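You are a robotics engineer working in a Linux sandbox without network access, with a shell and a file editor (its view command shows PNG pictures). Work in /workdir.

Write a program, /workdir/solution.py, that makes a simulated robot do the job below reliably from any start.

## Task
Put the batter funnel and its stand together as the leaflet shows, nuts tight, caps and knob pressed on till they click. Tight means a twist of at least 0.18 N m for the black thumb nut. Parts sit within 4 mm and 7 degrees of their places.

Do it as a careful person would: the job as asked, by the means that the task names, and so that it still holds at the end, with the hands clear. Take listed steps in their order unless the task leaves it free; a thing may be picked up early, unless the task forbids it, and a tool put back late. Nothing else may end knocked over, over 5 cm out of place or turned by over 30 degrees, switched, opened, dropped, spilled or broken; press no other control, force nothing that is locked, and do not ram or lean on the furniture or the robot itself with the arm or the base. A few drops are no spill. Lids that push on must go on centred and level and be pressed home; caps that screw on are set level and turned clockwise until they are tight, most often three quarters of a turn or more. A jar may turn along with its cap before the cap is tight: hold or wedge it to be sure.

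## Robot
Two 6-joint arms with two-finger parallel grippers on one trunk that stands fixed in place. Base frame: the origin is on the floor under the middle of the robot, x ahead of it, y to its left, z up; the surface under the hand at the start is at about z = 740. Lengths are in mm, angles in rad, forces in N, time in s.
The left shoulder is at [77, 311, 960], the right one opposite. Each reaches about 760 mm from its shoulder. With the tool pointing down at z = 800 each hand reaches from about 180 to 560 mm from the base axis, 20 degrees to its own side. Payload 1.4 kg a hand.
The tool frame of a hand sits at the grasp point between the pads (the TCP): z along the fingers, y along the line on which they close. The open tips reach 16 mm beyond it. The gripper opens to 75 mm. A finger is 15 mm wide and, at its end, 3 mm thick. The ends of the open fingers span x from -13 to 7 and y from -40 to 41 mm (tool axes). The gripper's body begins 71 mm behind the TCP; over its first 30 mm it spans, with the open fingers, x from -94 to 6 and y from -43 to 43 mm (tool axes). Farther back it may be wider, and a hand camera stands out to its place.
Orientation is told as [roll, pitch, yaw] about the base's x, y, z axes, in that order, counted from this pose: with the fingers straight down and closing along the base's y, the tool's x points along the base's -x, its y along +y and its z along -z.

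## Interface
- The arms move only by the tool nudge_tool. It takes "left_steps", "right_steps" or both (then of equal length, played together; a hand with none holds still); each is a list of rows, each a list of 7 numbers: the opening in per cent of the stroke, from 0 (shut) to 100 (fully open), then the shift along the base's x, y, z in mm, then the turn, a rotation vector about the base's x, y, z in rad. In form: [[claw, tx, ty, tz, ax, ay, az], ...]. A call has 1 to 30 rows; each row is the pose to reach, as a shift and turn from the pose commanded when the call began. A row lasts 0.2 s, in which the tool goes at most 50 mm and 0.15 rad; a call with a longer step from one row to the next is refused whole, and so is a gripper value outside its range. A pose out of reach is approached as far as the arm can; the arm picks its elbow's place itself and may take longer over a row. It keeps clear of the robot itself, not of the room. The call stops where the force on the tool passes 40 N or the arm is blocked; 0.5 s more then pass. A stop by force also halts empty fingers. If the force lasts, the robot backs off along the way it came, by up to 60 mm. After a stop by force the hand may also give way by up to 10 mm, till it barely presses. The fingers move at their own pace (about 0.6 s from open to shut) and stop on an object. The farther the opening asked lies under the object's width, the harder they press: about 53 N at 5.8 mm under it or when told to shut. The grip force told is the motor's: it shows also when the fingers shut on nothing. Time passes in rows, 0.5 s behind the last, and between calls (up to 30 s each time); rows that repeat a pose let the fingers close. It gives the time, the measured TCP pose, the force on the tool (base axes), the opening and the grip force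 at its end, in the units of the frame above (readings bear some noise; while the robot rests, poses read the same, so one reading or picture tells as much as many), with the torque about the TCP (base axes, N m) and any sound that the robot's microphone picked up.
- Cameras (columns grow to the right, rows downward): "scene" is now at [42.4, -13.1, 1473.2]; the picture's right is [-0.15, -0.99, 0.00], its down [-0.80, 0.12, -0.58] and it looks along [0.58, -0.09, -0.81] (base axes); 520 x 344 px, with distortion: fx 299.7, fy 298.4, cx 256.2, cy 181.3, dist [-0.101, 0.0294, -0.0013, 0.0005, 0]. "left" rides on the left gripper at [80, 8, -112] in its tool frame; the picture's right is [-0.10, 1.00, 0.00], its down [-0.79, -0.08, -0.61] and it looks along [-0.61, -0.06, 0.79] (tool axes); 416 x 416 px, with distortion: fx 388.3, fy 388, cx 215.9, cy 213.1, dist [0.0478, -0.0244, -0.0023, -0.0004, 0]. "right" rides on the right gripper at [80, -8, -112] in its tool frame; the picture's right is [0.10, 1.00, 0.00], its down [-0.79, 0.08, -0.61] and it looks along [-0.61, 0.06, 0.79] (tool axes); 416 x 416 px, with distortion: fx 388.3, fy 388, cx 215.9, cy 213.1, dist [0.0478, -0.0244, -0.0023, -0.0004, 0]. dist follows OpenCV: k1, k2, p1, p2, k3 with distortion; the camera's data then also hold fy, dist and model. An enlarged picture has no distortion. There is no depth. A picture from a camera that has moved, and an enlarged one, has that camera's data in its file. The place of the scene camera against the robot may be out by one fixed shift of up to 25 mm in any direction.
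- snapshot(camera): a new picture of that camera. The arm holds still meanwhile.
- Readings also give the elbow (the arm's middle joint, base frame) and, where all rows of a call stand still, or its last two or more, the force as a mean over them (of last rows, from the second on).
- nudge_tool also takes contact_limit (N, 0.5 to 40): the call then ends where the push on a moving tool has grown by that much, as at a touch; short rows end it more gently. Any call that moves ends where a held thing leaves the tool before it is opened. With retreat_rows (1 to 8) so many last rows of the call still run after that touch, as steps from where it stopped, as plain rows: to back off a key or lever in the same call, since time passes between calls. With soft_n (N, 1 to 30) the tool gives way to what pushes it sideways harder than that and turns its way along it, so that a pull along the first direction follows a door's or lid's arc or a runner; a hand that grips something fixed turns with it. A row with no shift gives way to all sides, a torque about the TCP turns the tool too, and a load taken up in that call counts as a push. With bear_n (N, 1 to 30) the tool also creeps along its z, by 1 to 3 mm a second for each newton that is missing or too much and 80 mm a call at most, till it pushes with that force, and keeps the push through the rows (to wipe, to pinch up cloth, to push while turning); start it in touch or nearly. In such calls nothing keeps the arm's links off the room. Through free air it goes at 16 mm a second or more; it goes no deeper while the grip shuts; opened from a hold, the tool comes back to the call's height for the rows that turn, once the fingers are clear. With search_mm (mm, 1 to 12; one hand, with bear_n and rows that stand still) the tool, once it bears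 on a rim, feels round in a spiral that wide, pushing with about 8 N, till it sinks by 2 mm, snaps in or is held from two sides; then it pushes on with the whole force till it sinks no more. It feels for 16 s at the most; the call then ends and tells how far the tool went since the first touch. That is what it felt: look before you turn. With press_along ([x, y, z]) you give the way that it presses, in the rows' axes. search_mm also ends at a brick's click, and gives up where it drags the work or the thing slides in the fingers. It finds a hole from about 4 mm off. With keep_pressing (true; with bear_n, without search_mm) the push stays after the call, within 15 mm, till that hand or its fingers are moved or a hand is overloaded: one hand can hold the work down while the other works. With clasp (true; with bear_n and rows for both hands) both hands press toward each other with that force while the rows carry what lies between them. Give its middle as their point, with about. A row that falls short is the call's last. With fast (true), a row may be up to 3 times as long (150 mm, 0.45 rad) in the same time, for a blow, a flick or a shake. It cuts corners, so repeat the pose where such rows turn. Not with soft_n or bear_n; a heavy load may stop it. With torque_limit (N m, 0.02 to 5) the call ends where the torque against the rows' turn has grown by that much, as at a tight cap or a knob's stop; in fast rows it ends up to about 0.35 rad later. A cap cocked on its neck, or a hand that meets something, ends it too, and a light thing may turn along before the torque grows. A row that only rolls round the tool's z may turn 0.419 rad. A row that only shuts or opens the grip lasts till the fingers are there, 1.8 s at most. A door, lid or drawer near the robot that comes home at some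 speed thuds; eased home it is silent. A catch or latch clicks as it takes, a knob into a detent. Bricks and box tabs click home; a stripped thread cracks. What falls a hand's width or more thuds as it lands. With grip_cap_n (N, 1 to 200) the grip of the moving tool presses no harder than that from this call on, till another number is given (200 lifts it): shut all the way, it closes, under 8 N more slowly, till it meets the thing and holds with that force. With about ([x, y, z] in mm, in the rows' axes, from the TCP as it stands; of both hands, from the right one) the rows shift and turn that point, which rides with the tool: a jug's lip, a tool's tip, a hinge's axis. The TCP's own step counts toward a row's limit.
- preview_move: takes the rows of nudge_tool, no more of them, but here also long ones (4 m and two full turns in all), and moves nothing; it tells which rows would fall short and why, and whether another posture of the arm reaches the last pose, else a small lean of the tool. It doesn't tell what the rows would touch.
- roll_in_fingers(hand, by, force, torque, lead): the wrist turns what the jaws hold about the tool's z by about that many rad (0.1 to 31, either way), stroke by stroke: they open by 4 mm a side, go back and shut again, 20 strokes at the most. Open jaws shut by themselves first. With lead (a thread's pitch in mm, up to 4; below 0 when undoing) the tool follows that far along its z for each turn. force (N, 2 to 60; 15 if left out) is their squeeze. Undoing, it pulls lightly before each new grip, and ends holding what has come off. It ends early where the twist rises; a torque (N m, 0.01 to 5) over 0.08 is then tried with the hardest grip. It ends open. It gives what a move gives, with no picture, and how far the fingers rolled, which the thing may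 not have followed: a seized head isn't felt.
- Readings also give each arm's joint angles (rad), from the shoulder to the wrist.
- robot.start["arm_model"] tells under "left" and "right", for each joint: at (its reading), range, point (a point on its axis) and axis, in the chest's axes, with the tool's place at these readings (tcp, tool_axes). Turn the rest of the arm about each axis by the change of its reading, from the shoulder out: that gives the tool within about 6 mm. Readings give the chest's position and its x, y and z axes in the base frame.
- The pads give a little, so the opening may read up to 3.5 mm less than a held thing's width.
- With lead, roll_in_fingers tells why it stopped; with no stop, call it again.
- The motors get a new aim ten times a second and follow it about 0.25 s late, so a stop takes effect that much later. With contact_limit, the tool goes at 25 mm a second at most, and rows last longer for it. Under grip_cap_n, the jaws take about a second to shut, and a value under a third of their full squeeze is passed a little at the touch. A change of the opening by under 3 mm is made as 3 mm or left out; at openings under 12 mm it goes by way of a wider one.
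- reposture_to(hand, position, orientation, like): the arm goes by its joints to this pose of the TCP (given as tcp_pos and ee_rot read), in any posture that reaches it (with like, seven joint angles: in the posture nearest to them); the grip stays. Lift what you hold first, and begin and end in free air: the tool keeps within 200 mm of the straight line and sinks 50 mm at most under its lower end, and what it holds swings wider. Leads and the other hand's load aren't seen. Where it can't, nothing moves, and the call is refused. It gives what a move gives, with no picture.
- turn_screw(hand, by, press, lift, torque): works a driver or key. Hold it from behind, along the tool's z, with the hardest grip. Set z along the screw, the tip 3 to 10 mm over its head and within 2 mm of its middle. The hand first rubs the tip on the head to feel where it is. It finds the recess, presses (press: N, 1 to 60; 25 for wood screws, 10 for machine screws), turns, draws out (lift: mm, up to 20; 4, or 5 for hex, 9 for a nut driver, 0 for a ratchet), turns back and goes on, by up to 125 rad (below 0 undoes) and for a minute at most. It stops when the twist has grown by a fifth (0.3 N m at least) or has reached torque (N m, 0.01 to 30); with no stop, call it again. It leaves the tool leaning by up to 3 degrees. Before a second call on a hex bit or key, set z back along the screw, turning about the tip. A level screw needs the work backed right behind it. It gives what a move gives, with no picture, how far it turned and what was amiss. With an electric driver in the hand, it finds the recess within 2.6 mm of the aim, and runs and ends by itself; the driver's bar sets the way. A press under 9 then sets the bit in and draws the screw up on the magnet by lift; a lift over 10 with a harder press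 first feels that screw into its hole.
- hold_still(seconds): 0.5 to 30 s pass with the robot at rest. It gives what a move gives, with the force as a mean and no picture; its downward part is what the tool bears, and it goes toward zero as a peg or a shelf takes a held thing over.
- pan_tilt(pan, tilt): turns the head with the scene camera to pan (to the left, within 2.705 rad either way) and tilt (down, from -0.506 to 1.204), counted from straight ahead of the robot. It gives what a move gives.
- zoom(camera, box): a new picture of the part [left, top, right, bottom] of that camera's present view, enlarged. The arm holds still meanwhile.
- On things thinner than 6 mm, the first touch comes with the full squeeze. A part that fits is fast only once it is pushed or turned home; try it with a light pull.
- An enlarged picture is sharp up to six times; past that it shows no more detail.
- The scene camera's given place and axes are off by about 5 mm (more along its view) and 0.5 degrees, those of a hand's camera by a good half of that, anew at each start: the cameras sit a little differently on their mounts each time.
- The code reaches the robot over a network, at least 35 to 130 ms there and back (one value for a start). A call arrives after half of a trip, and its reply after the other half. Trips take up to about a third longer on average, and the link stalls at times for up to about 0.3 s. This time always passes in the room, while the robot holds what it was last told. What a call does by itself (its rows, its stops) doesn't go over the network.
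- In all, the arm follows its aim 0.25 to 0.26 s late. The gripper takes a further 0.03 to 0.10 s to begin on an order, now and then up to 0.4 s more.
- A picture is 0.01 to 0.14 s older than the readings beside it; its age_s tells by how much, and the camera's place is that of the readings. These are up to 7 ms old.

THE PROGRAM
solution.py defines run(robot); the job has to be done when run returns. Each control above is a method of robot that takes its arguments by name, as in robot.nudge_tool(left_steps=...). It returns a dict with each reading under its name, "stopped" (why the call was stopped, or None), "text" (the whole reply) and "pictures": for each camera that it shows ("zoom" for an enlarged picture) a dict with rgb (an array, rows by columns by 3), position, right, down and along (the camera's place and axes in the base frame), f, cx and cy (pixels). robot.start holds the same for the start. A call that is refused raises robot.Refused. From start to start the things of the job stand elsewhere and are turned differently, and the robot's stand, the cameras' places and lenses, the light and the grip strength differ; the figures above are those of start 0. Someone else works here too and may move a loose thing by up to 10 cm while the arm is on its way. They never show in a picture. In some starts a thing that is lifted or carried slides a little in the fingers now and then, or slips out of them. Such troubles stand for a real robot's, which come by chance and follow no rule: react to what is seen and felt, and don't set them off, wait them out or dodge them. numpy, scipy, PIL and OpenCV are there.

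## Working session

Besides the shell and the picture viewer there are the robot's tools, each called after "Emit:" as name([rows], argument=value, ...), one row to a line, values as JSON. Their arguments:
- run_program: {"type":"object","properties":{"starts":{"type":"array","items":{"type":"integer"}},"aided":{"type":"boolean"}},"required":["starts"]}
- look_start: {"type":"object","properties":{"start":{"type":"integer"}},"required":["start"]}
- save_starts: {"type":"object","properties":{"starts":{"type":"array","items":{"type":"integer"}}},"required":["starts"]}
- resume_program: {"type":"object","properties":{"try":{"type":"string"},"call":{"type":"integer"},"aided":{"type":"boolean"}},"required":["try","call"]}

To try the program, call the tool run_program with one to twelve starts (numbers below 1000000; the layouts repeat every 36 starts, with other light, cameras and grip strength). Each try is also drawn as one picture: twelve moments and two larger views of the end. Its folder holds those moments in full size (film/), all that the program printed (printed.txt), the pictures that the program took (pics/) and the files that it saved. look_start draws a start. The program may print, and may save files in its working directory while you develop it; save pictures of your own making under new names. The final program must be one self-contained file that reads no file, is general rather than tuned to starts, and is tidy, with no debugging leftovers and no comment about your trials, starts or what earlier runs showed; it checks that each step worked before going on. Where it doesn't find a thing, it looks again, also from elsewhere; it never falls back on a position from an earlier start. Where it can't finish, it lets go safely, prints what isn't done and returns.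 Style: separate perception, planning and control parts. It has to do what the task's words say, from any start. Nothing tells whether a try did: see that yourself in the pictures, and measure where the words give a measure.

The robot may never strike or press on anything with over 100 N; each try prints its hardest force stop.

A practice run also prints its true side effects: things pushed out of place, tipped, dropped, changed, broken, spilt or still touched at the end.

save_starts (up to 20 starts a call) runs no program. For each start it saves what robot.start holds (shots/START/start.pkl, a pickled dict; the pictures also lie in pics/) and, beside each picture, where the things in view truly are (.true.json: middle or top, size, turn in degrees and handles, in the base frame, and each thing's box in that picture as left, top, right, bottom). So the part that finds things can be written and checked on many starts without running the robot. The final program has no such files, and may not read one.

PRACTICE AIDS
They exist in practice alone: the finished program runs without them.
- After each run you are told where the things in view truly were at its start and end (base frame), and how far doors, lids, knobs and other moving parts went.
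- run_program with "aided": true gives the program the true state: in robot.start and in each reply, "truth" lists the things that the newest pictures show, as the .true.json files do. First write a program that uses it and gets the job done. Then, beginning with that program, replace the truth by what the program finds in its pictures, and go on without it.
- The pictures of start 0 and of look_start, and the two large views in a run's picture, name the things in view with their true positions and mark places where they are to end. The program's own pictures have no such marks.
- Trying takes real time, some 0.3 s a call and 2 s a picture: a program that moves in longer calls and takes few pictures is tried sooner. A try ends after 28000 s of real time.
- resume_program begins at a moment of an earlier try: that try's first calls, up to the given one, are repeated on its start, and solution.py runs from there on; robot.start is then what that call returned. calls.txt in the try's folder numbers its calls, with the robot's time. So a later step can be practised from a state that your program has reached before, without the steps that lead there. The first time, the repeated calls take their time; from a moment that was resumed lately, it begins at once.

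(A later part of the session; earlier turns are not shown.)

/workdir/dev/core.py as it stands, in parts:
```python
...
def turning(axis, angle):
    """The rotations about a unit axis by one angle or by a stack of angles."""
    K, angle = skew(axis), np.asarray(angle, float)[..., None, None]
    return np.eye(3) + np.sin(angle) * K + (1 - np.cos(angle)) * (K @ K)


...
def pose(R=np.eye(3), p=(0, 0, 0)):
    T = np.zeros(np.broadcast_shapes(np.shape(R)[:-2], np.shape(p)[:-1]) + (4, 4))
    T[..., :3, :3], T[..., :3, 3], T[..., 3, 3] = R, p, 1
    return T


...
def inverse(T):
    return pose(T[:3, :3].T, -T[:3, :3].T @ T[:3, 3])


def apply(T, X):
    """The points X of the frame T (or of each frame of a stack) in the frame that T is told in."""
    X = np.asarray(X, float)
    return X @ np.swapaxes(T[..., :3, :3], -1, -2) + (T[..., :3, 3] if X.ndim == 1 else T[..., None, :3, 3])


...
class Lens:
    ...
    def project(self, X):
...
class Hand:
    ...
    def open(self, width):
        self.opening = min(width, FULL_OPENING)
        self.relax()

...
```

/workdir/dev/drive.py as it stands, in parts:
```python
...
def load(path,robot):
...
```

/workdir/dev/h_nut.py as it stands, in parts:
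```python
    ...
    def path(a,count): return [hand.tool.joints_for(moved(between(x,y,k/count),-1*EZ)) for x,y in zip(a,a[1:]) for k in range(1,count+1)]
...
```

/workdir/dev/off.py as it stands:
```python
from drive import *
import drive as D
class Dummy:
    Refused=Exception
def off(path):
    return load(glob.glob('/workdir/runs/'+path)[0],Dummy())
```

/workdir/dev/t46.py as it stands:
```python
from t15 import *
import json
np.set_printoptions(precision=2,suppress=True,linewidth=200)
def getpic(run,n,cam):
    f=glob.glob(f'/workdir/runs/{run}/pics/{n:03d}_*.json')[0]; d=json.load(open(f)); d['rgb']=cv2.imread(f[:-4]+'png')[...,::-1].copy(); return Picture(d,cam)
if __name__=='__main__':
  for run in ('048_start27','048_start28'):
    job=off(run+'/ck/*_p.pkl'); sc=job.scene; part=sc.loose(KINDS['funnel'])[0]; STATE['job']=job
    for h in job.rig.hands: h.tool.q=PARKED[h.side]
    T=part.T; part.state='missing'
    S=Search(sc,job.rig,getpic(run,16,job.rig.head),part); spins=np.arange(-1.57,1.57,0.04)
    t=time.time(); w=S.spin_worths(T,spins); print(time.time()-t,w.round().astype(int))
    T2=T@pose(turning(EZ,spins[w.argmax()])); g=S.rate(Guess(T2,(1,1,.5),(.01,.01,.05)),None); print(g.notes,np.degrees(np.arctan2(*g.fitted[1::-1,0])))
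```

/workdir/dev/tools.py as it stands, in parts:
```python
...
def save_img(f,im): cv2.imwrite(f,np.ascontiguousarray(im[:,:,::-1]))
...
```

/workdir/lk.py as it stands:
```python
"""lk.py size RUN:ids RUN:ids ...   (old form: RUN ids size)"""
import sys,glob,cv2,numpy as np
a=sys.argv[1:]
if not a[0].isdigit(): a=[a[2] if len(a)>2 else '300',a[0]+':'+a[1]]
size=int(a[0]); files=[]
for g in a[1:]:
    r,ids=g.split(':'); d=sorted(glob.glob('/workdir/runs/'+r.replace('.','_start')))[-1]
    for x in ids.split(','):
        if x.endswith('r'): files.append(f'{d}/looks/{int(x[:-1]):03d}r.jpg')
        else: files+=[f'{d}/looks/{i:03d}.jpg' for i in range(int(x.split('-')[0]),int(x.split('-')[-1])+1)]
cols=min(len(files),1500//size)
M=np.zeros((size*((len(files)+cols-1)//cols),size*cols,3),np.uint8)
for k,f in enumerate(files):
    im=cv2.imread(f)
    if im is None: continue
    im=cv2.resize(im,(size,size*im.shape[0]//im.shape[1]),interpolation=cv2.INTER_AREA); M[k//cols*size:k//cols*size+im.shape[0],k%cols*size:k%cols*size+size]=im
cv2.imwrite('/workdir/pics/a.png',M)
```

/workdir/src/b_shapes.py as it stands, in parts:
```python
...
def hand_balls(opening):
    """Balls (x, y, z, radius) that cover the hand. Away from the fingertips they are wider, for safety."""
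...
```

View /workdir/pics/a.png

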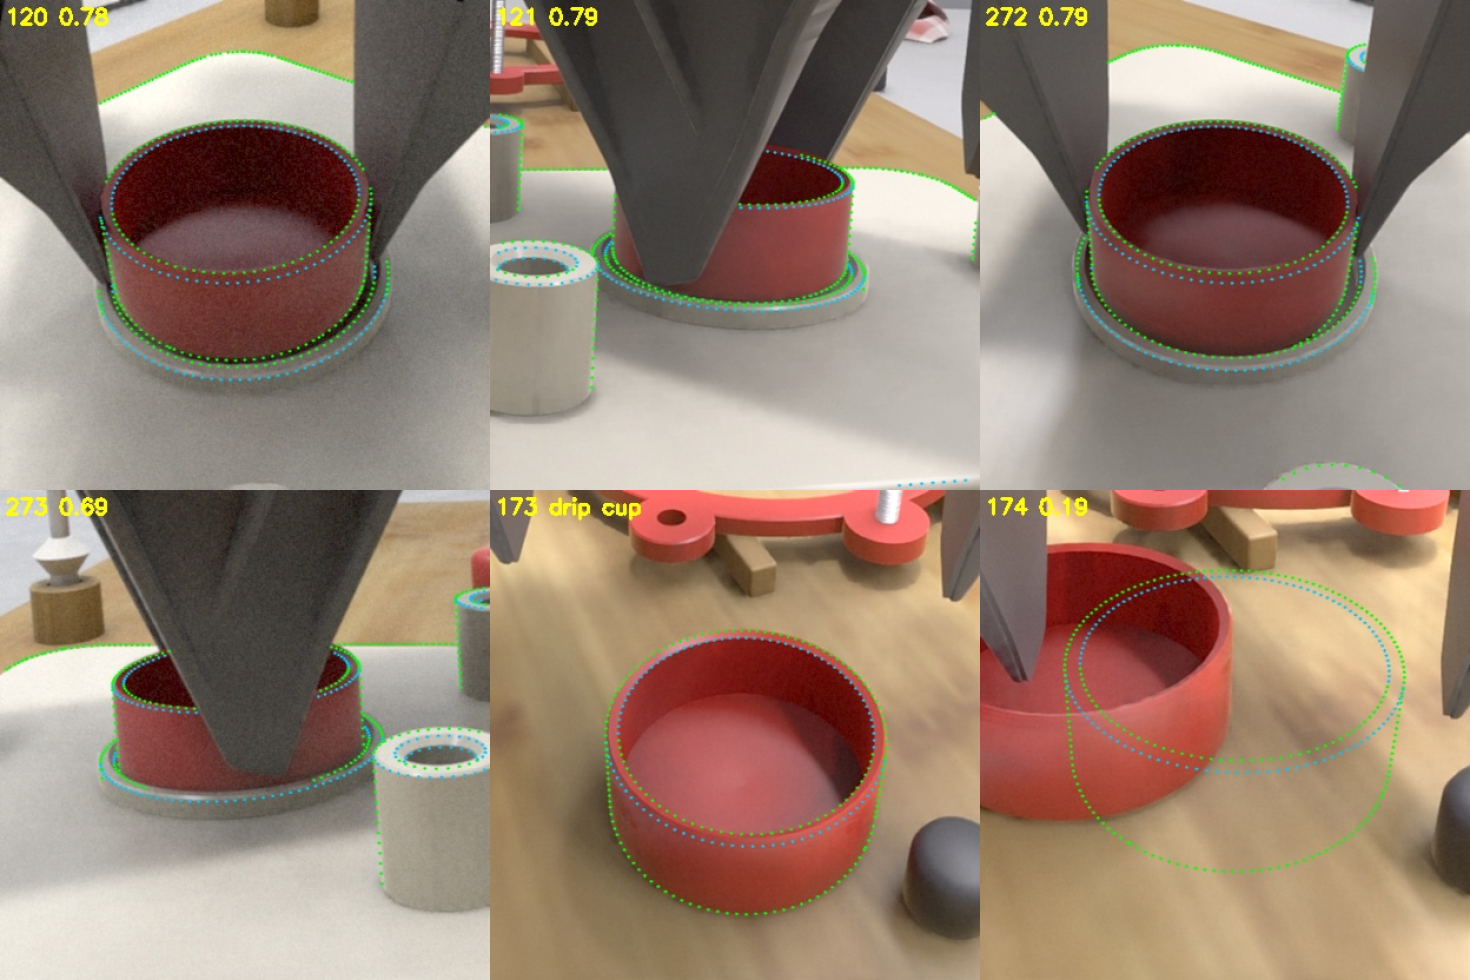

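```bash
cd /workdir/dev; ls ../runs/051_start55/ck | head -20 | tr '\n' ' '; cat > t71.py <<'E'
from t46 import *
for ck in ('0316_t','0628_t'):
    job=off(f'051_start55/ck/{ck}.pkl'); STATE['job']=job
    for h in job.rig.hands:
        if h.load:
            A=inverse(h.load.value); print(h.grip[:3,3],A[:3,3], h.grip[:3,2],A[:3,2])
            b=hand_balls(54); 
            for T in (h.grip,A): print((apply(T,b[:,:3])[:,2]-b[:,3]).min())
E
python3 t71.py; sed -n 95,148p ../src/b_shapes.py
```

```text
0078_0.pkl 0078_p.pkl 0129_1.pkl 0175_2.pkl 0316_t.pkl 0441_t.pkl 0468_t.pkl 0479_t.pkl 0628_t.pkl 0728_t.pkl 0779_3.pkl 0828_4.pkl 0923_5.pkl 0972_6.pkl 1013_7.pkl 1061_8.pkl 1103_9.pkl 1206_10.pkl 1250_11.pkl 1289_12.pkl [-1.85  1.07 23.8 ] [-2.8   1.24 21.19] [ 0.3  -0.17 -0.94] [ 0.29 -0.16 -0.95]
6.71277150221832
3.7865850412645887
[-0.55 -2.07 23.8 ] [-1.06 -3.81 19.2 ] [ 0.09  0.33 -0.94] [ 0.1   0.33 -0.94]
6.712771502218418
1.966176479765698
    slices = [[(x, side * (opening / 2 + y), z) for z, front, thickness in sections
               for x in (front - 0.5, FINGER_BACK + 0.5) for y in (0.2, thickness + 0.5)]
              for side in (1, -1) for sections in (FINGER_SECTIONS[:2], FINGER_SECTIONS[1:])]
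    return Shape([(-44, 0, [(0, -200), (31, -200), (31, -92), (0, -92)])], slices + [box(-94, 9, -43, 43, -92, -63)])


@lru_cache(None)
def hand_balls(opening):
    """Balls (x, y, z, radius) that cover the hand. Away from the fingertips they are wider, for safety."""
    balls = []
    for z in (14.5, 10, 4, -3, -11, -20, -31, -44, -60):
        front, thickness = (np.interp(-z, -FINGER_SECTIONS[:, 0], FINGER_SECTIONS[:, k]) for k in (1, 2))
        r = thickness / 2
        for x in np.linspace(front + r, FINGER_BACK - r, int((FINGER_BACK - front) / (2 * r + 3)) + 2):
            balls += [(x, side * (opening / 2 + r), z, r + max(0.0, -0.06 * z)) for side in (1, -1)]
    balls += [(x, y, -81, 17) for x in np.linspace(-83, -4, 5) for y in np.linspace(-33, 33, 4)]
    balls += [(-44, 0, z, 38) for z in (-110, -140, -172)] + [(-80, 0, -102, 24)]
    balls += [(x, 0, -122, 12) for x in (0, 18, 36, 54)]
    return np.array(balls + [(86, 0, -119, 26)], float)


@dataclass(eq=False)
class Rest:
    """A way to lie on a level floor: the tilt from upright and, if a part may be set down so, how far off that."""

    tilt: float
    leeway: float = 0.0


@dataclass(eq=False)
class Kind:
    """A kind of part. A hold is a point between the pads, the fingers' heading there and the width they meet.

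    The shape looks the same after each of so many turns about its axis (0: any). Homes are its holders on the board,
    and insert is the radius of a core of another colour.
    """

    name: str
    shape: Shape
    colour: str
    holds: list
    rests: list
    turns: int = 0
    flips: bool = False
    squeeze: float = 30.0
    homes: tuple = ()
    insert: float = 0.0

    @property
    def width(self):
        return self.holds[0][2]

    @property
    def size(self):
```

```bash
cd /workdir; python3 lk.py 370 051.34:29,68,69,310,314,321,336,337; python3 - <<'E'
import glob,json
for n in range(36):
    f=glob.glob(f'/workdir/shots/{n}/pics/*scene*.true.json')
    if f:
        t=json.load(open(f[0]))
        if n==0: print(str(t)[:300])
        t=t if isinstance(t,list) else t.get('things',t)
        print(n,[[round(v) for v in (x.get('middle_mm') or x.get('middle') or x.get('pos') or [0,0])[:2]] for x in t if 'carrier' in x['name']],end='; ')
E
sed -n '/===== spring/,$p' runs/051_start34/log.txt | grep -E "plan|TROUBLE|grip|steer" | cut -c1-130 | head -30
```

```text
{'time_s': 0.0, 'things': [{'name': 'stand leg', 'centre': [560.0, 355.0, 828.0], 'size': [12.0, 12.0, 152.0], 'yaw': -90.0, 'tilt': 0, 'foot_top_z': [752.0, 904.0], 'box': [80, 165, 106, 197]}, {'name': 'stand leg', 'centre': [560.0, 297.0, 828.0], 'size': [12.0, 12.0, 152.0], 'yaw': -90.0, 'tilt':
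0 [[0, 0]]; 1 [[0, 0]]; 2 [[0, 0]]; 3 [[0, 0]]; 4 [[0, 0]]; 5 [[0, 0]]; 6 [[0, 0]]; 7 [[0, 0]]; 8 [[0, 0]]; 9 [[0, 0]]; 10 [[0, 0]]; 11 [[0, 0]]; 12 [[0, 0]]; 13 [[0, 0]]; 14 [[0, 0]]; 15 [[0, 0]]; 16 [[0, 0]]; 17 [[0, 0]]; 18 [[0, 0]]; 19 [[0, 0]]; 20 [[0, 0]]; 21 [[0, 0]]; 22 [[0, 0]]; 23 [[0, 0]]; 24 [[0, 0]]; 25 [[0, 0]]; 26 [[0, 0]]; 27 [[0, 0]]; 28 [[0, 0]]; 29 [[0, 0]]; [708 768s] plan spring right 23.7 15.0 19.8 0.6 False [ 193.  -259.5  746.9] 89.0
[720 788s] TROUBLE spring no hand can bring it to its place
[728 792s] TROUBLE spring no hand can bring it to its place
[757 803s] plan spring right 22.37 15.0 19.8 0.6 False [ 192.  -258.3  746.9] 91.0
[768 819s] TROUBLE spring no hand can bring it to its place
[776 824s] TROUBLE spring no hand can bring it to its place
[784 829s] plan spring right 23.01 15.0 19.8 0.6 False [ 193.5 -262.7  746.4] 90.0
[789 836s] plan spring right 23.7 15.0 19.8 0.6 False [ 193.9 -259.6  746.6] 90.0
[800 848s] TROUBLE spring no hand can bring it to its place
[808 852s] TROUBLE spring no hand can bring it to its place
[816 857s] plan spring right 23.03 15.0 19.8 0.6 False [ 193.1 -262.3  746.5] 90.0
[827 871s] TROUBLE spring no hand can bring it to its place
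[835 877s] TROUBLE spring no hand can bring it to its place
```

View /workdir/pics/a.png

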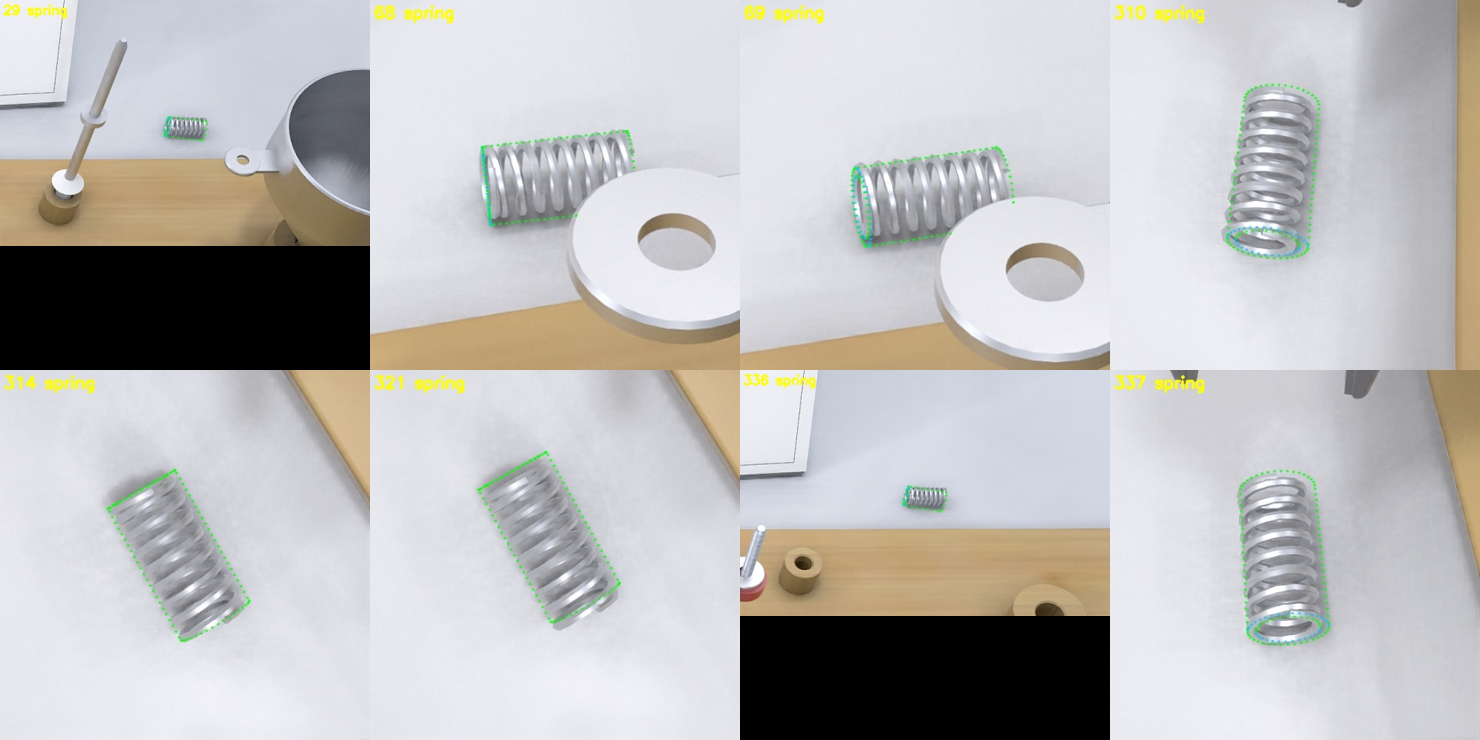

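```bash
cd /workdir/dev; ls ../runs/051_start34/pics | head -12 | tr '\n' ' '; cat > t72.py <<'E'
from t46 import *
import os
runs=sorted(glob.glob('/workdir/runs/051_start*')+glob.glob('/workdir/runs/044_start*')+glob.glob('/workdir/runs/048_start2[02-6]'))
tiles=[]
for d in runs:
    r=os.path.basename(d)
    if not glob.glob(d+'/ck/*_p.pkl'): continue
    job=off(r+'/ck/*_p.pkl')
    fs=sorted(f for f in glob.glob(d+'/pics/*_scene.json') if not os.path.basename(f).startswith('000'))
    if not fs: print(r,'none'); continue
    n=int(os.path.basename(fs[0])[:3]); pic=getpic(r,n,job.rig.head)
    x,y=np.meshgrid(np.arange(330,140,-2.),np.arange(420,-421,-2.),indexing='ij')
    u=pic.project(np.stack([x,y,np.full_like(x,TABLE_Z)],-1)).astype(np.float32)
    im=cv2.remap(pic.rgb,u,None,cv2.INTER_CUBIC); im=np.ascontiguousarray(im)
    for yy in (-260,-200,0,200,300): cv2.line(im,((420-yy)//2,60),((420-yy)//2,70),(255,0,0),1)
    cv2.line(im,(0,65),(30,65),(255,0,0),1); cv2.line(im,(380,65),(420,65),(255,0,0),1)
    cv2.putText(im,r[9:]+' '+str(np.round(-job.rig.base.T[:2,3]).astype(int)),(2,12),0,.45,(0,0,255),1); tiles.append(im)
while len(tiles)%4: tiles.append(0*tiles[0])
save_img('/workdir/pics/a.png',np.vstack([np.hstack(tiles[k:k+4]) for k in range(0,len(tiles),4)]))
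E
python3 t72.py
```

```text
000_left.json 000_left.png 000_right.json 000_right.png 000_scene.json 000_scene.png 002_left.json 002_left.png 005_right.json 005_right.png 007_scene.json 007_scene.png 
```

View /workdir/pics/a.png

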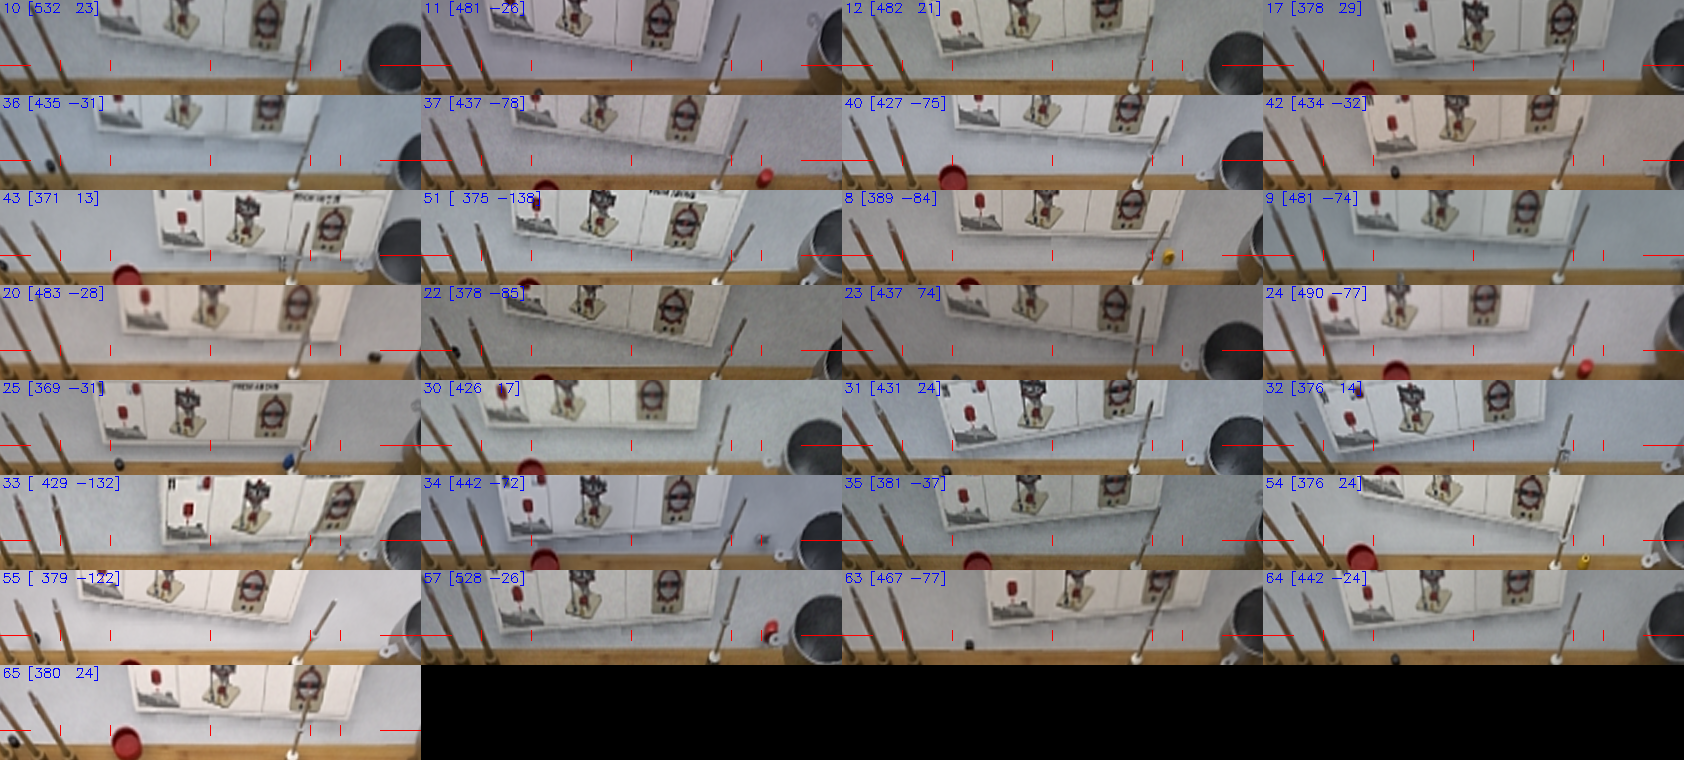

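```bash
cd /workdir; python3 - <<'E'
import cv2,numpy as np
ims=[cv2.imread(f'runs/{r}/pics/007_scene.png') for r in ('051_start34','051_start54','051_start57','051_start33')]
ims=[cv2.resize(i,None,fx=1.6,fy=1.6,interpolation=cv2.INTER_CUBIC) for i in ims]
cv2.imwrite('pics/a.png',np.vstack([np.hstack(ims[:2]),np.hstack(ims[2:])]))
E
cat src/e_matching.py
```

```text
# ======================================================================================
# Perception: fitting the edges of known shapes to a picture
# ======================================================================================


class Lens:
    """How a camera, in the place where it is believed to be, maps the world to pixels."""

    def __init__(self, data, camera):
        self.camera, self.T = camera, camera.T
        self.size = np.array(np.shape(data["rgb"])[1::-1])
        self.f = np.array([data["f"], data.get("fy", data["f"])])
        self.centre = np.array([data["cx"], data["cy"]])
        self.dist = np.array(data.get("dist", np.zeros(5)), float)

    def depth(self, X):
        return (np.asarray(X, float) - self.T[:3, 3]) @ self.T[:3, 2]

    def project(self, X):
        P = (np.asarray(X, float) - self.T[:3, 3]) @ self.T[:3, :3]
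        x, y = np.moveaxis(P[..., :2] / np.maximum(P[..., 2:], 1.0), -1, 0)
        if self.dist.any():
            k1, k2, p1, p2, k3 = self.dist
            r = np.minimum(x * x + y * y, 2.0)
            gain = 1 + r * (k1 + r * (k2 + r * k3))
            x, y = (x * gain + 2 * p1 * x * y + p2 * (r + 2 * x * x), y * gain + p1 * (r + 2 * y * y) + 2 * p2 * x * y)
        return np.stack([x, y], -1) * self.f + self.centre

    def inside(self, X, border=3):
        u = self.project(X)
        return (self.depth(X) > 20) & (u > border).all(-1) & (u < self.size - 1 - border).all(-1)

    def rays(self, u):
        lens = np.array([[self.f[0], 0, self.centre[0]], [0, self.f[1], self.centre[1]], [0, 0, 1]])
        flat = cv2.undistortPoints(np.asarray(u, float).reshape(-1, 1, 2), lens, self.dist)[:, 0]
        return unit(np.c_[flat, np.ones(len(flat))] @ self.T[:3, :3].T)

    def scale_at(self, point):
        """Pixels for each mm at a point."""
        return self.f[0] / max(self.depth(point), 50)

    def on_level(self, u, z):
        rays = self.rays(u)
        return self.T[:3, 3] + rays * ((z - self.T[2, 3]) / rays[:, 2])[:, None]


class Picture(Lens):
    def __init__(self, data, camera):
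        super().__init__(data, camera)
        self.rgb = np.asarray(data["rgb"])
        self.tones = (np.sqrt(self.rgb / np.float32(np.percentile(self.rgb, 98) + 20)) * 200).astype(np.float32)
        self.smooth = cv2.GaussianBlur(self.tones, (0, 0), 0.8)
        self._maps = {}

    def edge_maps(self, shrink):
        """How much each pixel of the shrunk picture looks like an edge, for eight directions of its normal."""
        if shrink not in self._maps:
            small = cv2.resize(self.smooth, None, fx=1 / shrink, fy=1 / shrink, interpolation=cv2.INTER_AREA)
            gx, gy = cv2.Sobel(small, cv2.CV_32F, 1, 0) / 8, cv2.Sobel(small, cv2.CV_32F, 0, 1) / 8
            xx, xy, yy = (gx * gx).sum(2), (gx * gy).sum(2), (gy * gy).sum(2)
            maps = []
            for a in np.arange(8, dtype=np.float32) * np.float32(np.pi / 8):
                across = np.maximum(np.cos(a) ** 2 * xx + np.sin(2 * a) * xy + np.sin(a) ** 2 * yy, 0)
                edge = np.maximum(np.sqrt(across) - 1.5 * np.sqrt(np.maximum(xx + yy - across, 0)), 0)
                maps.append(cv2.GaussianBlur(edge / (edge + 6), (0, 0), 0.9))
            self._maps[shrink] = np.array(maps)
        return self._maps[shrink]

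    def nearest_edges(self, u, normals, reach):
        """The offset of the likeliest edge along each normal, and a weight that is zero where there is none."""
        offsets = np.arange(-reach - 1.5, reach + 1.6, 0.5)
        profile = 0
        for aside in (-1.3, 0.0, 1.3):
            line = (u + aside * normals[:, ::-1] * [-1, 1])[:, None] + offsets[:, None] * normals[:, None]
            profile = profile + cv2.remap(self.smooth, line.astype(np.float32), None, cv2.INTER_CUBIC,
                                          borderMode=cv2.BORDER_REPLICATE) / 3
        slope = np.linalg.norm(profile[:, 4:] - profile[:, :-4], axis=2) / 2
        before, here, after = slope[:, :-2], slope[:, 1:-1], slope[:, 2:]
        offsets = offsets[3:-3]
        strength = np.where((here >= before) & (here > after) & (here > 1.5), here / (here + 6), 0)
        pick = np.arange(len(u)), (strength * np.exp(-0.5 * (offsets / (0.6 * reach)) ** 2)).argmax(1)
        fine = 0.25 * (before - after)[pick] / np.minimum((before - 2 * here + after)[pick], -1e-6)
        return offsets[pick[1]] + np.clip(fine, -0.5, 0.5), strength[pick]

    def steps_across(self, u, normals, width):
        """How much the tones step across edges of this width (pixels), beyond the smooth shading round them."""
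        line = u[:, None] + width * np.array([-1.5, -0.5, 0.5, 1.5])[:, None] * normals[:, None]
        tones = cv2.remap(cv2.GaussianBlur(self.tones, (0, 0), max(width / 4, 0.8)), np.float32(line), None, cv2.INTER_LINEAR,
                          borderMode=cv2.BORDER_REPLICATE)
        return np.linalg.norm([0.5, -1.5, 1.5, -0.5] @ tones, axis=1)


def unhidden(X, eye, bodies):
    """Which of the world points X are hidden from the eye by none of the bodies."""
    seen = np.ones(len(X), bool)
    if len(X):
        low, high = np.minimum(X.min(0), eye), np.maximum(X.max(0), eye)
        for body in bodies:
            corners = apply(body.T, body.shape.corners)
            if (corners.max(0) > low).all() and (corners.min(0) < high).all():
                back = inverse(body.T)
                seen[seen] = ~body.shape.blocks(apply(back, X[seen]), apply(back, eye))
    return seen


def visible_edges(picture, body, others, spacing):
    """Samples (rows of Shape.edges) of the body's edges that the picture should show."""
    T, eye = body.T, picture.T[:3, 3]
    own_eye = apply(inverse(T), eye)
    rows = body.shape.edges(own_eye, spacing * np.linalg.norm(own_eye - body.shape.middle) / picture.f[0])
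    rows = rows[picture.inside(apply(T, rows[:, :3]))]
    blockers = [body] + [b for b in others if b is not body]
    return rows[unhidden(apply(T, rows[:, :3] + 0.25 * rows[:, 6:9]), eye, blockers)]


def edge_geometry(picture, T, rows):
    """Where the samples lie in the picture, their outward normals there, and their motion for a twist of the body."""
    X = apply(T, rows[:, :3])
    u = picture.project(X)
    by_shift = np.stack([(picture.project(X + 0.01 * axis) - u) / 0.01 for axis in T[:3, :3].T], -1)
    tangent = unit(np.einsum("nij,nj->ni", by_shift, rows[:, 3:6]))
    normals = tangent[:, ::-1] * [-1, 1]
    normals *= np.where(np.einsum("ni,nij,nj->n", normals, by_shift, rows[:, 6:9]) < 0, -1, 1)[:, None]
    return u, normals, np.concatenate([by_shift, np.cross(rows[:, None, :3], by_shift)], 2)


def directions(normals):
    """Which of a picture's edge maps suits each normal."""
    return np.rint(np.arctan2(normals[:, 1], normals[:, 0]) / (np.pi / 8)).astype(int) % 8


def search_offset(picture, u, normals, motion):
    """Among the errors x ~ N(0, 1) that move the samples u by motion @ x, the one that suits the picture best."""
    _, size, axes = np.linalg.svd(motion.reshape(-1, motion.shape[2]) / np.sqrt(len(u)), full_matrices=False)
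    axes, size = axes[size > 0.7], size[size > 0.7]
    if len(size) == 0:
        return np.zeros(motion.shape[2])
    keep = np.linspace(0, len(u) - 1, min(len(u), 240)).astype(int)
    u, flat = u[keep], (motion[keep] @ axes.T).reshape(-1, len(size)).T
    direction, rng = directions(normals[keep]), np.random.default_rng(0)
    shrink = int(np.clip(2 ** np.round(np.log2(size[0] / 5)), 1, 8))
    x = 1.3 * rng.standard_normal((int(np.clip(60 * np.prod(1 + size[:3] / (2 * shrink)), 300, 5000)), len(size)))
    x[0] = 0
    for shrink in [s for s in (8, 8, 4, 4, 2, 2, 1, 1, 1) if s <= shrink]:
        maps = picture.edge_maps(shrink)
        where = np.rint((u + (x @ flat).reshape(len(x), -1, 2) + 0.5) / shrink - 0.5).astype(int)
        score = maps[direction, np.clip(where[..., 1], 0, maps.shape[1] - 1),
                     np.clip(where[..., 0], 0, maps.shape[2] - 1)].mean(1)
        best = x[np.argsort(-score * np.exp(-0.012 * (x * x).sum(1)))[:40]]
        jitter = np.minimum(0.7 * shrink / size, 0.5) * rng.standard_normal((600, len(size)))
        x = np.vstack([best, np.repeat(best, 15, 0) + jitter])
    return best[0] @ axes


def edge_hits(offsets, strength, scale):
    return (np.abs(offsets) < 0.9 + 0.12 * scale) * np.minimum(strength / 0.33, 1)


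@dataclass
class Match:
    """A fit of bodies to a picture: the share of their edges that was found, the length of those that should show,
    and what the fit would do to the belief.
    """

    score: float = 0.0
    length: float = 0.0
    surprise: float = 0.0
    belief: Belief = None
    change: np.ndarray = None
    shrinkage: np.ndarray = None
    hits: dict = field(default_factory=dict)

    def score_of(self, body):
        hits = self.hits.get(body, ())
        return np.mean(hits) if len(hits) >= 12 else 0.0

    def accept(self, least=0.45):
        good = self.score >= least and sum(map(len, self.hits.values())) >= 12
        if good:
            self.belief.restore(self.belief.save(), self.change)
            self.belief.P -= (self.shrinkage + self.shrinkage.T) / 2
        return good


def shape_doubt(picture, body, rows):
    """The covariance of the twist that small errors of a shape can feign: mostly a shift along the line of sight."""
    sight = rows[:, :3].mean(0) - apply(inverse(body.T), picture.T[:3, 3])
    extent = rows[:, :3].std(0).max() + 1
    along = np.r_[sight * 0.12 / extent, 0, 0, 0]
    A = adjoint(pose(p=rows[:, :3].mean(0)))
    return A @ spread(0.07, 0.0003 + 0.06 / extent) @ A.T + np.outer(along, along)


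def edge_information(G, offsets, weights, outline, scale, doubt):
    """The normal equations of one body's edges, allowing for outlines that seem a little too wide or narrow."""
    J = np.c_[G, outline]
    H, b = J.T @ (J * weights[:, None]), J.T @ (weights * offsets)
    own = H[6, 6] + 1 / (0.3 ** 2 + (0.06 * scale) ** 2)
    H, b = H[:6, :6] - np.outer(H[:6, 6], H[6, :6]) / own, b[:6] - H[:6, 6] * b[6] / own
    damping = np.linalg.inv(np.eye(6) + H @ doubt)
    return damping @ H, damping @ b


def match(picture, bodies, others=()):
    """Fit the bodies' edges to the picture, within what the belief allows. The belief stays as it is."""
    belief, camera = picture.camera.belief, picture.camera
    picture.T, saved = camera.T, belief.save()
    blockers = list(bodies) + [b for b in others if b not in bodies]
    seen = [(b, visible_edges(picture, b, blockers, 6)) for b in bodies]
    seen = [(b, rows) for b, rows in seen if len(rows) >= 4]
    if not seen:
        return Match()
    bodies = [b for b, _ in seen]
    Z = np.vstack([b.relative_to(camera) for b in bodies])
    units = np.tile([1, 1, 1, 100, 100, 100], len(bodies))
    variance, axes = np.linalg.eigh(Z @ belief.P @ Z.T * np.outer(units, units))
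    axes, sigma = axes[:, variance > 1e-6], np.sqrt(variance[variance > 1e-6])
    twists = (axes * sigma / units[:, None]).reshape(len(bodies), 6, -1)
    gain = belief.P @ Z.T @ (units[:, None] * axes / sigma)

    parts = [edge_geometry(picture, b.T, rows) for b, rows in seen]
    x = search_offset(picture, np.vstack([p[0] for p in parts]), np.vstack([p[1] for p in parts]),
                      np.vstack([p[2] @ B for p, B in zip(parts, twists)]))
    for turn, reach in enumerate((5, 4, 3, 2.5, 2.5)):
        belief.restore(saved, gain @ x)
        picture.T = camera.T
        if turn in (0, 2):
            samples = [visible_edges(picture, b, blockers, 4) for b in bodies]
        found = []
        for body, rows, B in zip(bodies, samples, twists):
            if len(rows):
                u, normals, motion = edge_geometry(picture, body.T, rows)
                scale = picture.scale_at(apply(body.T, body.shape.middle))
                found.append((np.einsum("ni,nij->nj", normals, motion), *picture.nearest_edges(u, normals, reach),
                              rows[:, 9], scale, shape_doubt(picture, body, rows), B, body))
        start = x
        for _ in range(3):
            H, b = np.eye(len(x)), np.zeros(len(x))
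            for G, offsets, strength, outline, scale, doubt, B, _ in found:
                weights = 2 * strength / (1 + ((offsets - G @ B @ (x - start)) / (0.25 * reach)) ** 2)
                A, pull = edge_information(G, offsets, weights, outline, scale, doubt)
                H += B.T @ A @ B
                b += B.T @ (pull + A @ B @ start)
            x = np.linalg.solve(H, b)
    belief.restore(saved)
    picture.T = camera.T
    if not found:
        return Match()
    hits = {body: edge_hits(offsets - G @ B @ (x - start), strength, scale)
            for G, offsets, strength, _, scale, _, B, body in found}
    every = np.concatenate(list(hits.values()))
    return Match(every.mean(), 4 * len(every) / scale, float(np.sqrt(x @ x)), belief, gain @ x,
                 gain @ (np.eye(len(x)) - np.linalg.inv(H)) @ gain.T, hits)
```

View /workdir/pics/a.png

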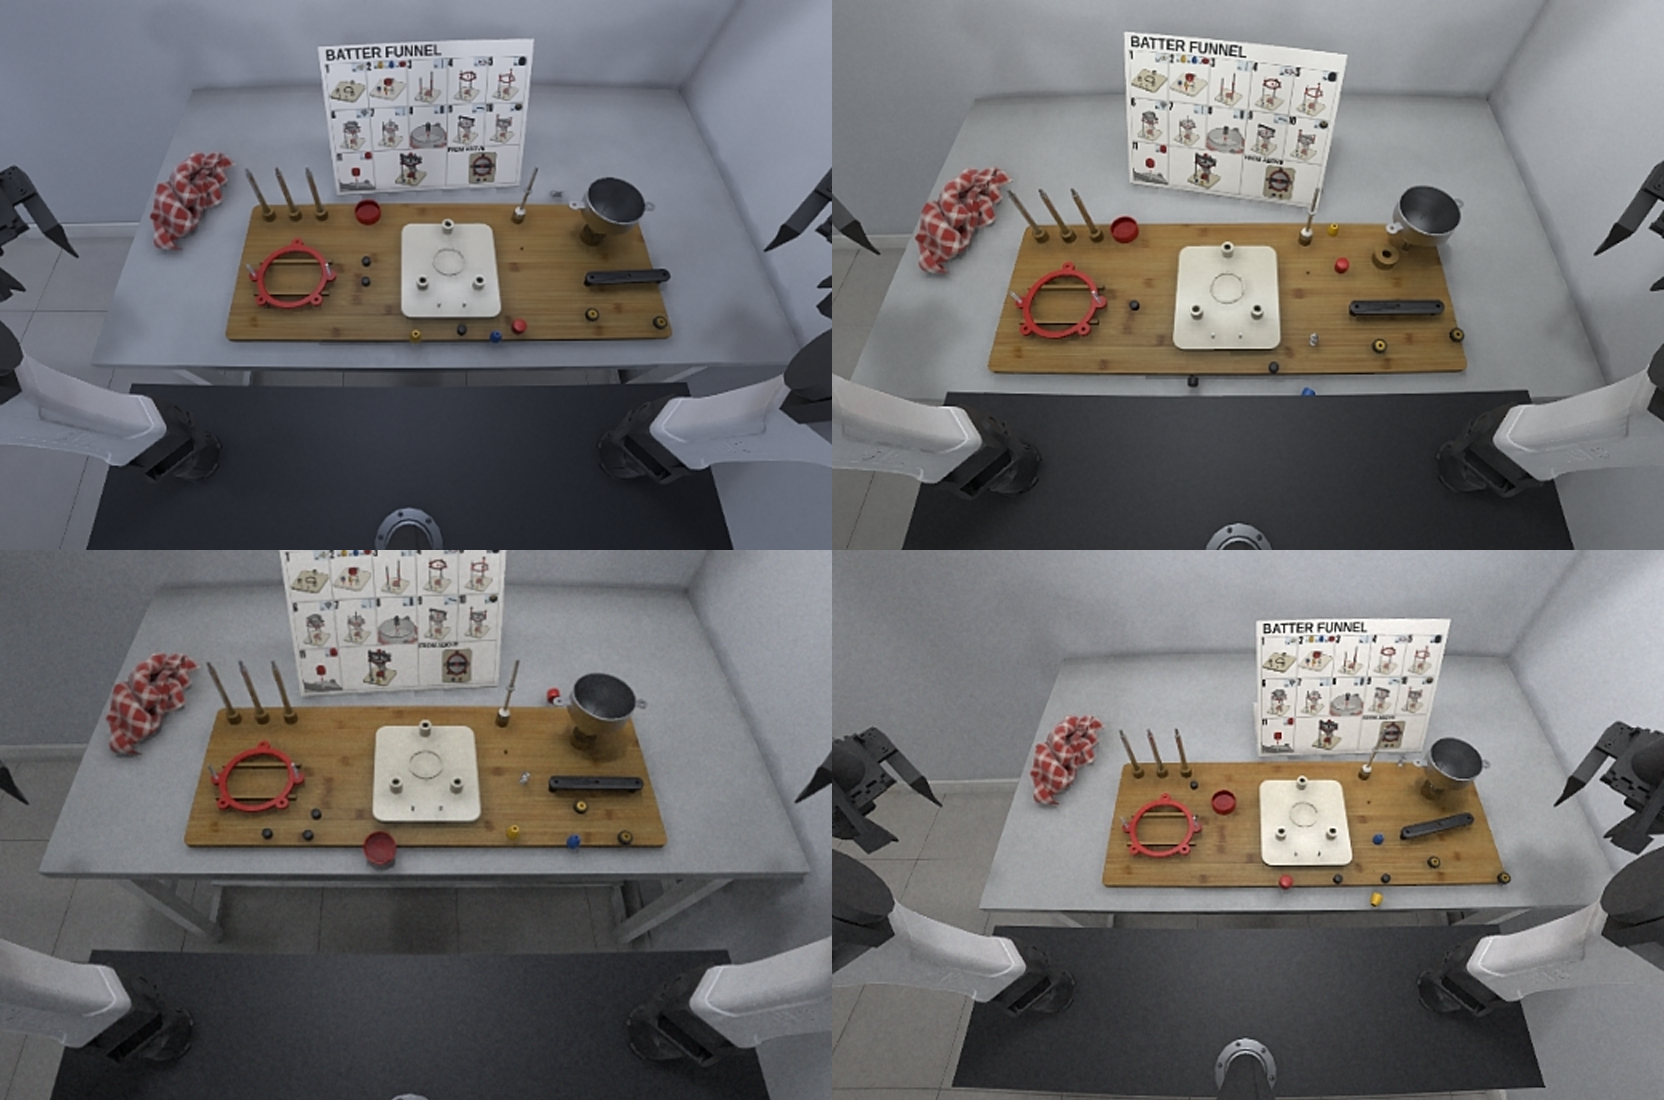

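```bash
cd /workdir/dev; cat > t73.py <<'E'
from t46 import *
from scipy.optimize import least_squares
import os
data={'051_start34':[(318,47),(534,39),(520,186),(335,192)],'051_start54':[(293,32),(515,55),(486,208),(295,182)],'051_start33':[(424,69),(619,69),(593,203),(424,205)]}
for r,c in data.items():
    job=off(r+'/ck/*_p.pkl'); pic=getpic(r,7,job.rig.head); c=(np.array(c)+.5)/1.6-.5
    def f(p):
        x,y,yaw,W,H,lean=p; T=pose(turning(EZ,yaw)@turning(EY,lean),[x,y,TABLE_Z+2])
        return (pic.project(apply(T,np.array([(0,W/2,H),(0,-W/2,H),(0,-W/2,0),(0,W/2,0)])))-c).ravel()
    s=least_squares(f,[220,0,0,420,300,.25]); print(r,s.x,np.abs(s.fun).max())
E
python3 t73.py; grep -n "LEAFLET\|furniture" ../src/*.py; grep -n "class Solid" -A14 ../src/*.py; grep -n "^def box" -A6 ../src/*.py; cat t15.py | head -30
```

```text
051_start34 [213.46  35.02   0.05 429.57 300.24   0.55] 0.5960904281760122
051_start54 [250.97  19.32  -0.19 435.73 303.38   0.57] 0.18438177804168276
051_start33 [ 196.82 -117.41    0.02  436.13  306.06    0.57] 0.24987456091588456
../src/b_shapes.py:72:LEAFLET = Shape(hulls=[box(200, 400, -260, 300, TABLE_Z, TABLE_Z + 1) + box(280, 400, -260, 300, 1060, 1061)])
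../src/g_scene.py:83:        self.furniture = [self.holders, Solid(LEAFLET), Solid(TOWEL)]
../src/g_scene.py:95:        return [self.plate, *self.furniture, *(p for p in self.known(but) if p.state != "held")]
../src/g_scene.py:104:        return [self.platform, Solid(SOCKETS_AND_PEGS, self.plate), *self.furniture, *self.known(), *self.rig.arms()]
../src/g_scene.py:126:        return [*self.floors, self.plate, *self.furniture, *(p for p in self.known(part) if p.kind in later),
../src/d_belief.py:86:class Solid:
../src/d_belief.py-87-    """A shape that pictures don't correct: it rides with a frame or stands in the world."""
../src/d_belief.py-88-
../src/d_belief.py-89-    def __init__(self, shape, frame=None, at=np.eye(4)):
../src/d_belief.py-90-        self.shape, self.frame, self.at = shape, frame, at
../src/d_belief.py-91-
../src/d_belief.py-92-    @property
../src/d_belief.py-93-    def T(self):
../src/d_belief.py-94-        return self.at if self.frame is None else self.frame.T
../src/d_belief.py-95-
../src/d_belief.py-96-
../src/d_belief.py-97-class ArmErrors:
../src/d_belief.py-98-    """Where the tool truly is for given motor angles.
../src/d_belief.py-99-
../src/d_belief.py-100-    The errors are a shift and a tilt of the arm's foot, the joints' offsets, their give under the arm's
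../src/a_geometry.py:116:def box(x0, x1, y0, y1, z0, z1):
../src/a_geometry.py-117-    return list(itertools.product((x0, x1), (y0, y1), (z0, z1)))
../src/a_geometry.py-118-
../src/a_geometry.py-119-
../src/a_geometry.py-120-class Shape:
../src/a_geometry.py-121-    """A solid made of lathed pieces and convex hulls.
../src/a_geometry.py-122-
from off import *
def why(job,part,T=None,lift=30.,caution=1.,spare=14.):
    grips=grips_for(part.kind,spare); T=part.T if T is None else T
    print(part.kind.name,apply(T,part.shape.middle),'base',apply(inverse(job.rig.base.T),apply(T,part.shape.middle)),'tilt',np.degrees(np.arccos(T[2,2])).round())
    for hand in job.rig.hands:
        r=job.reach(hand,part,grips,T,lift=lift,caution=caution)
        tools=r.tools; ok=np.isfinite(grips.cost)[:,None]&(tools[...,2,2]<.3)
        q=hand.tool.rough_joints_for(tools); j=ok&(joint_room(q)>.1)&(joint_room(hand.tool.rough_joints_for(moved(tools,lift*EZ)))>.1)
        a=np.isfinite(r.cost)
        for g in range(len(r.cost)): r.check(g)
        b=np.isfinite(r.cost)
        print(' ',hand.side,'down',ok.sum(),'joints',j.sum(),'floors',a.sum(),'all',b.sum(),'pitches',sorted(set(np.degrees(grips.pitch[b.any(1)]).round().astype(int).tolist())))
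if __name__=='__main__':
    job=off('025_start11/ck/*_9.pkl'); part=job.scene.loose(KINDS['cap'])[0]; why(job,part)
    for T,l in resting_places(job.scene,part)[:10]: why(job,part,T)
    why(job,part,job.scene.target(PLACES[9]))
    job=off('021_start15/ck/*_0.pkl')
    for p in job.scene.known():
        if not p.kind.large: why(job,p)
```

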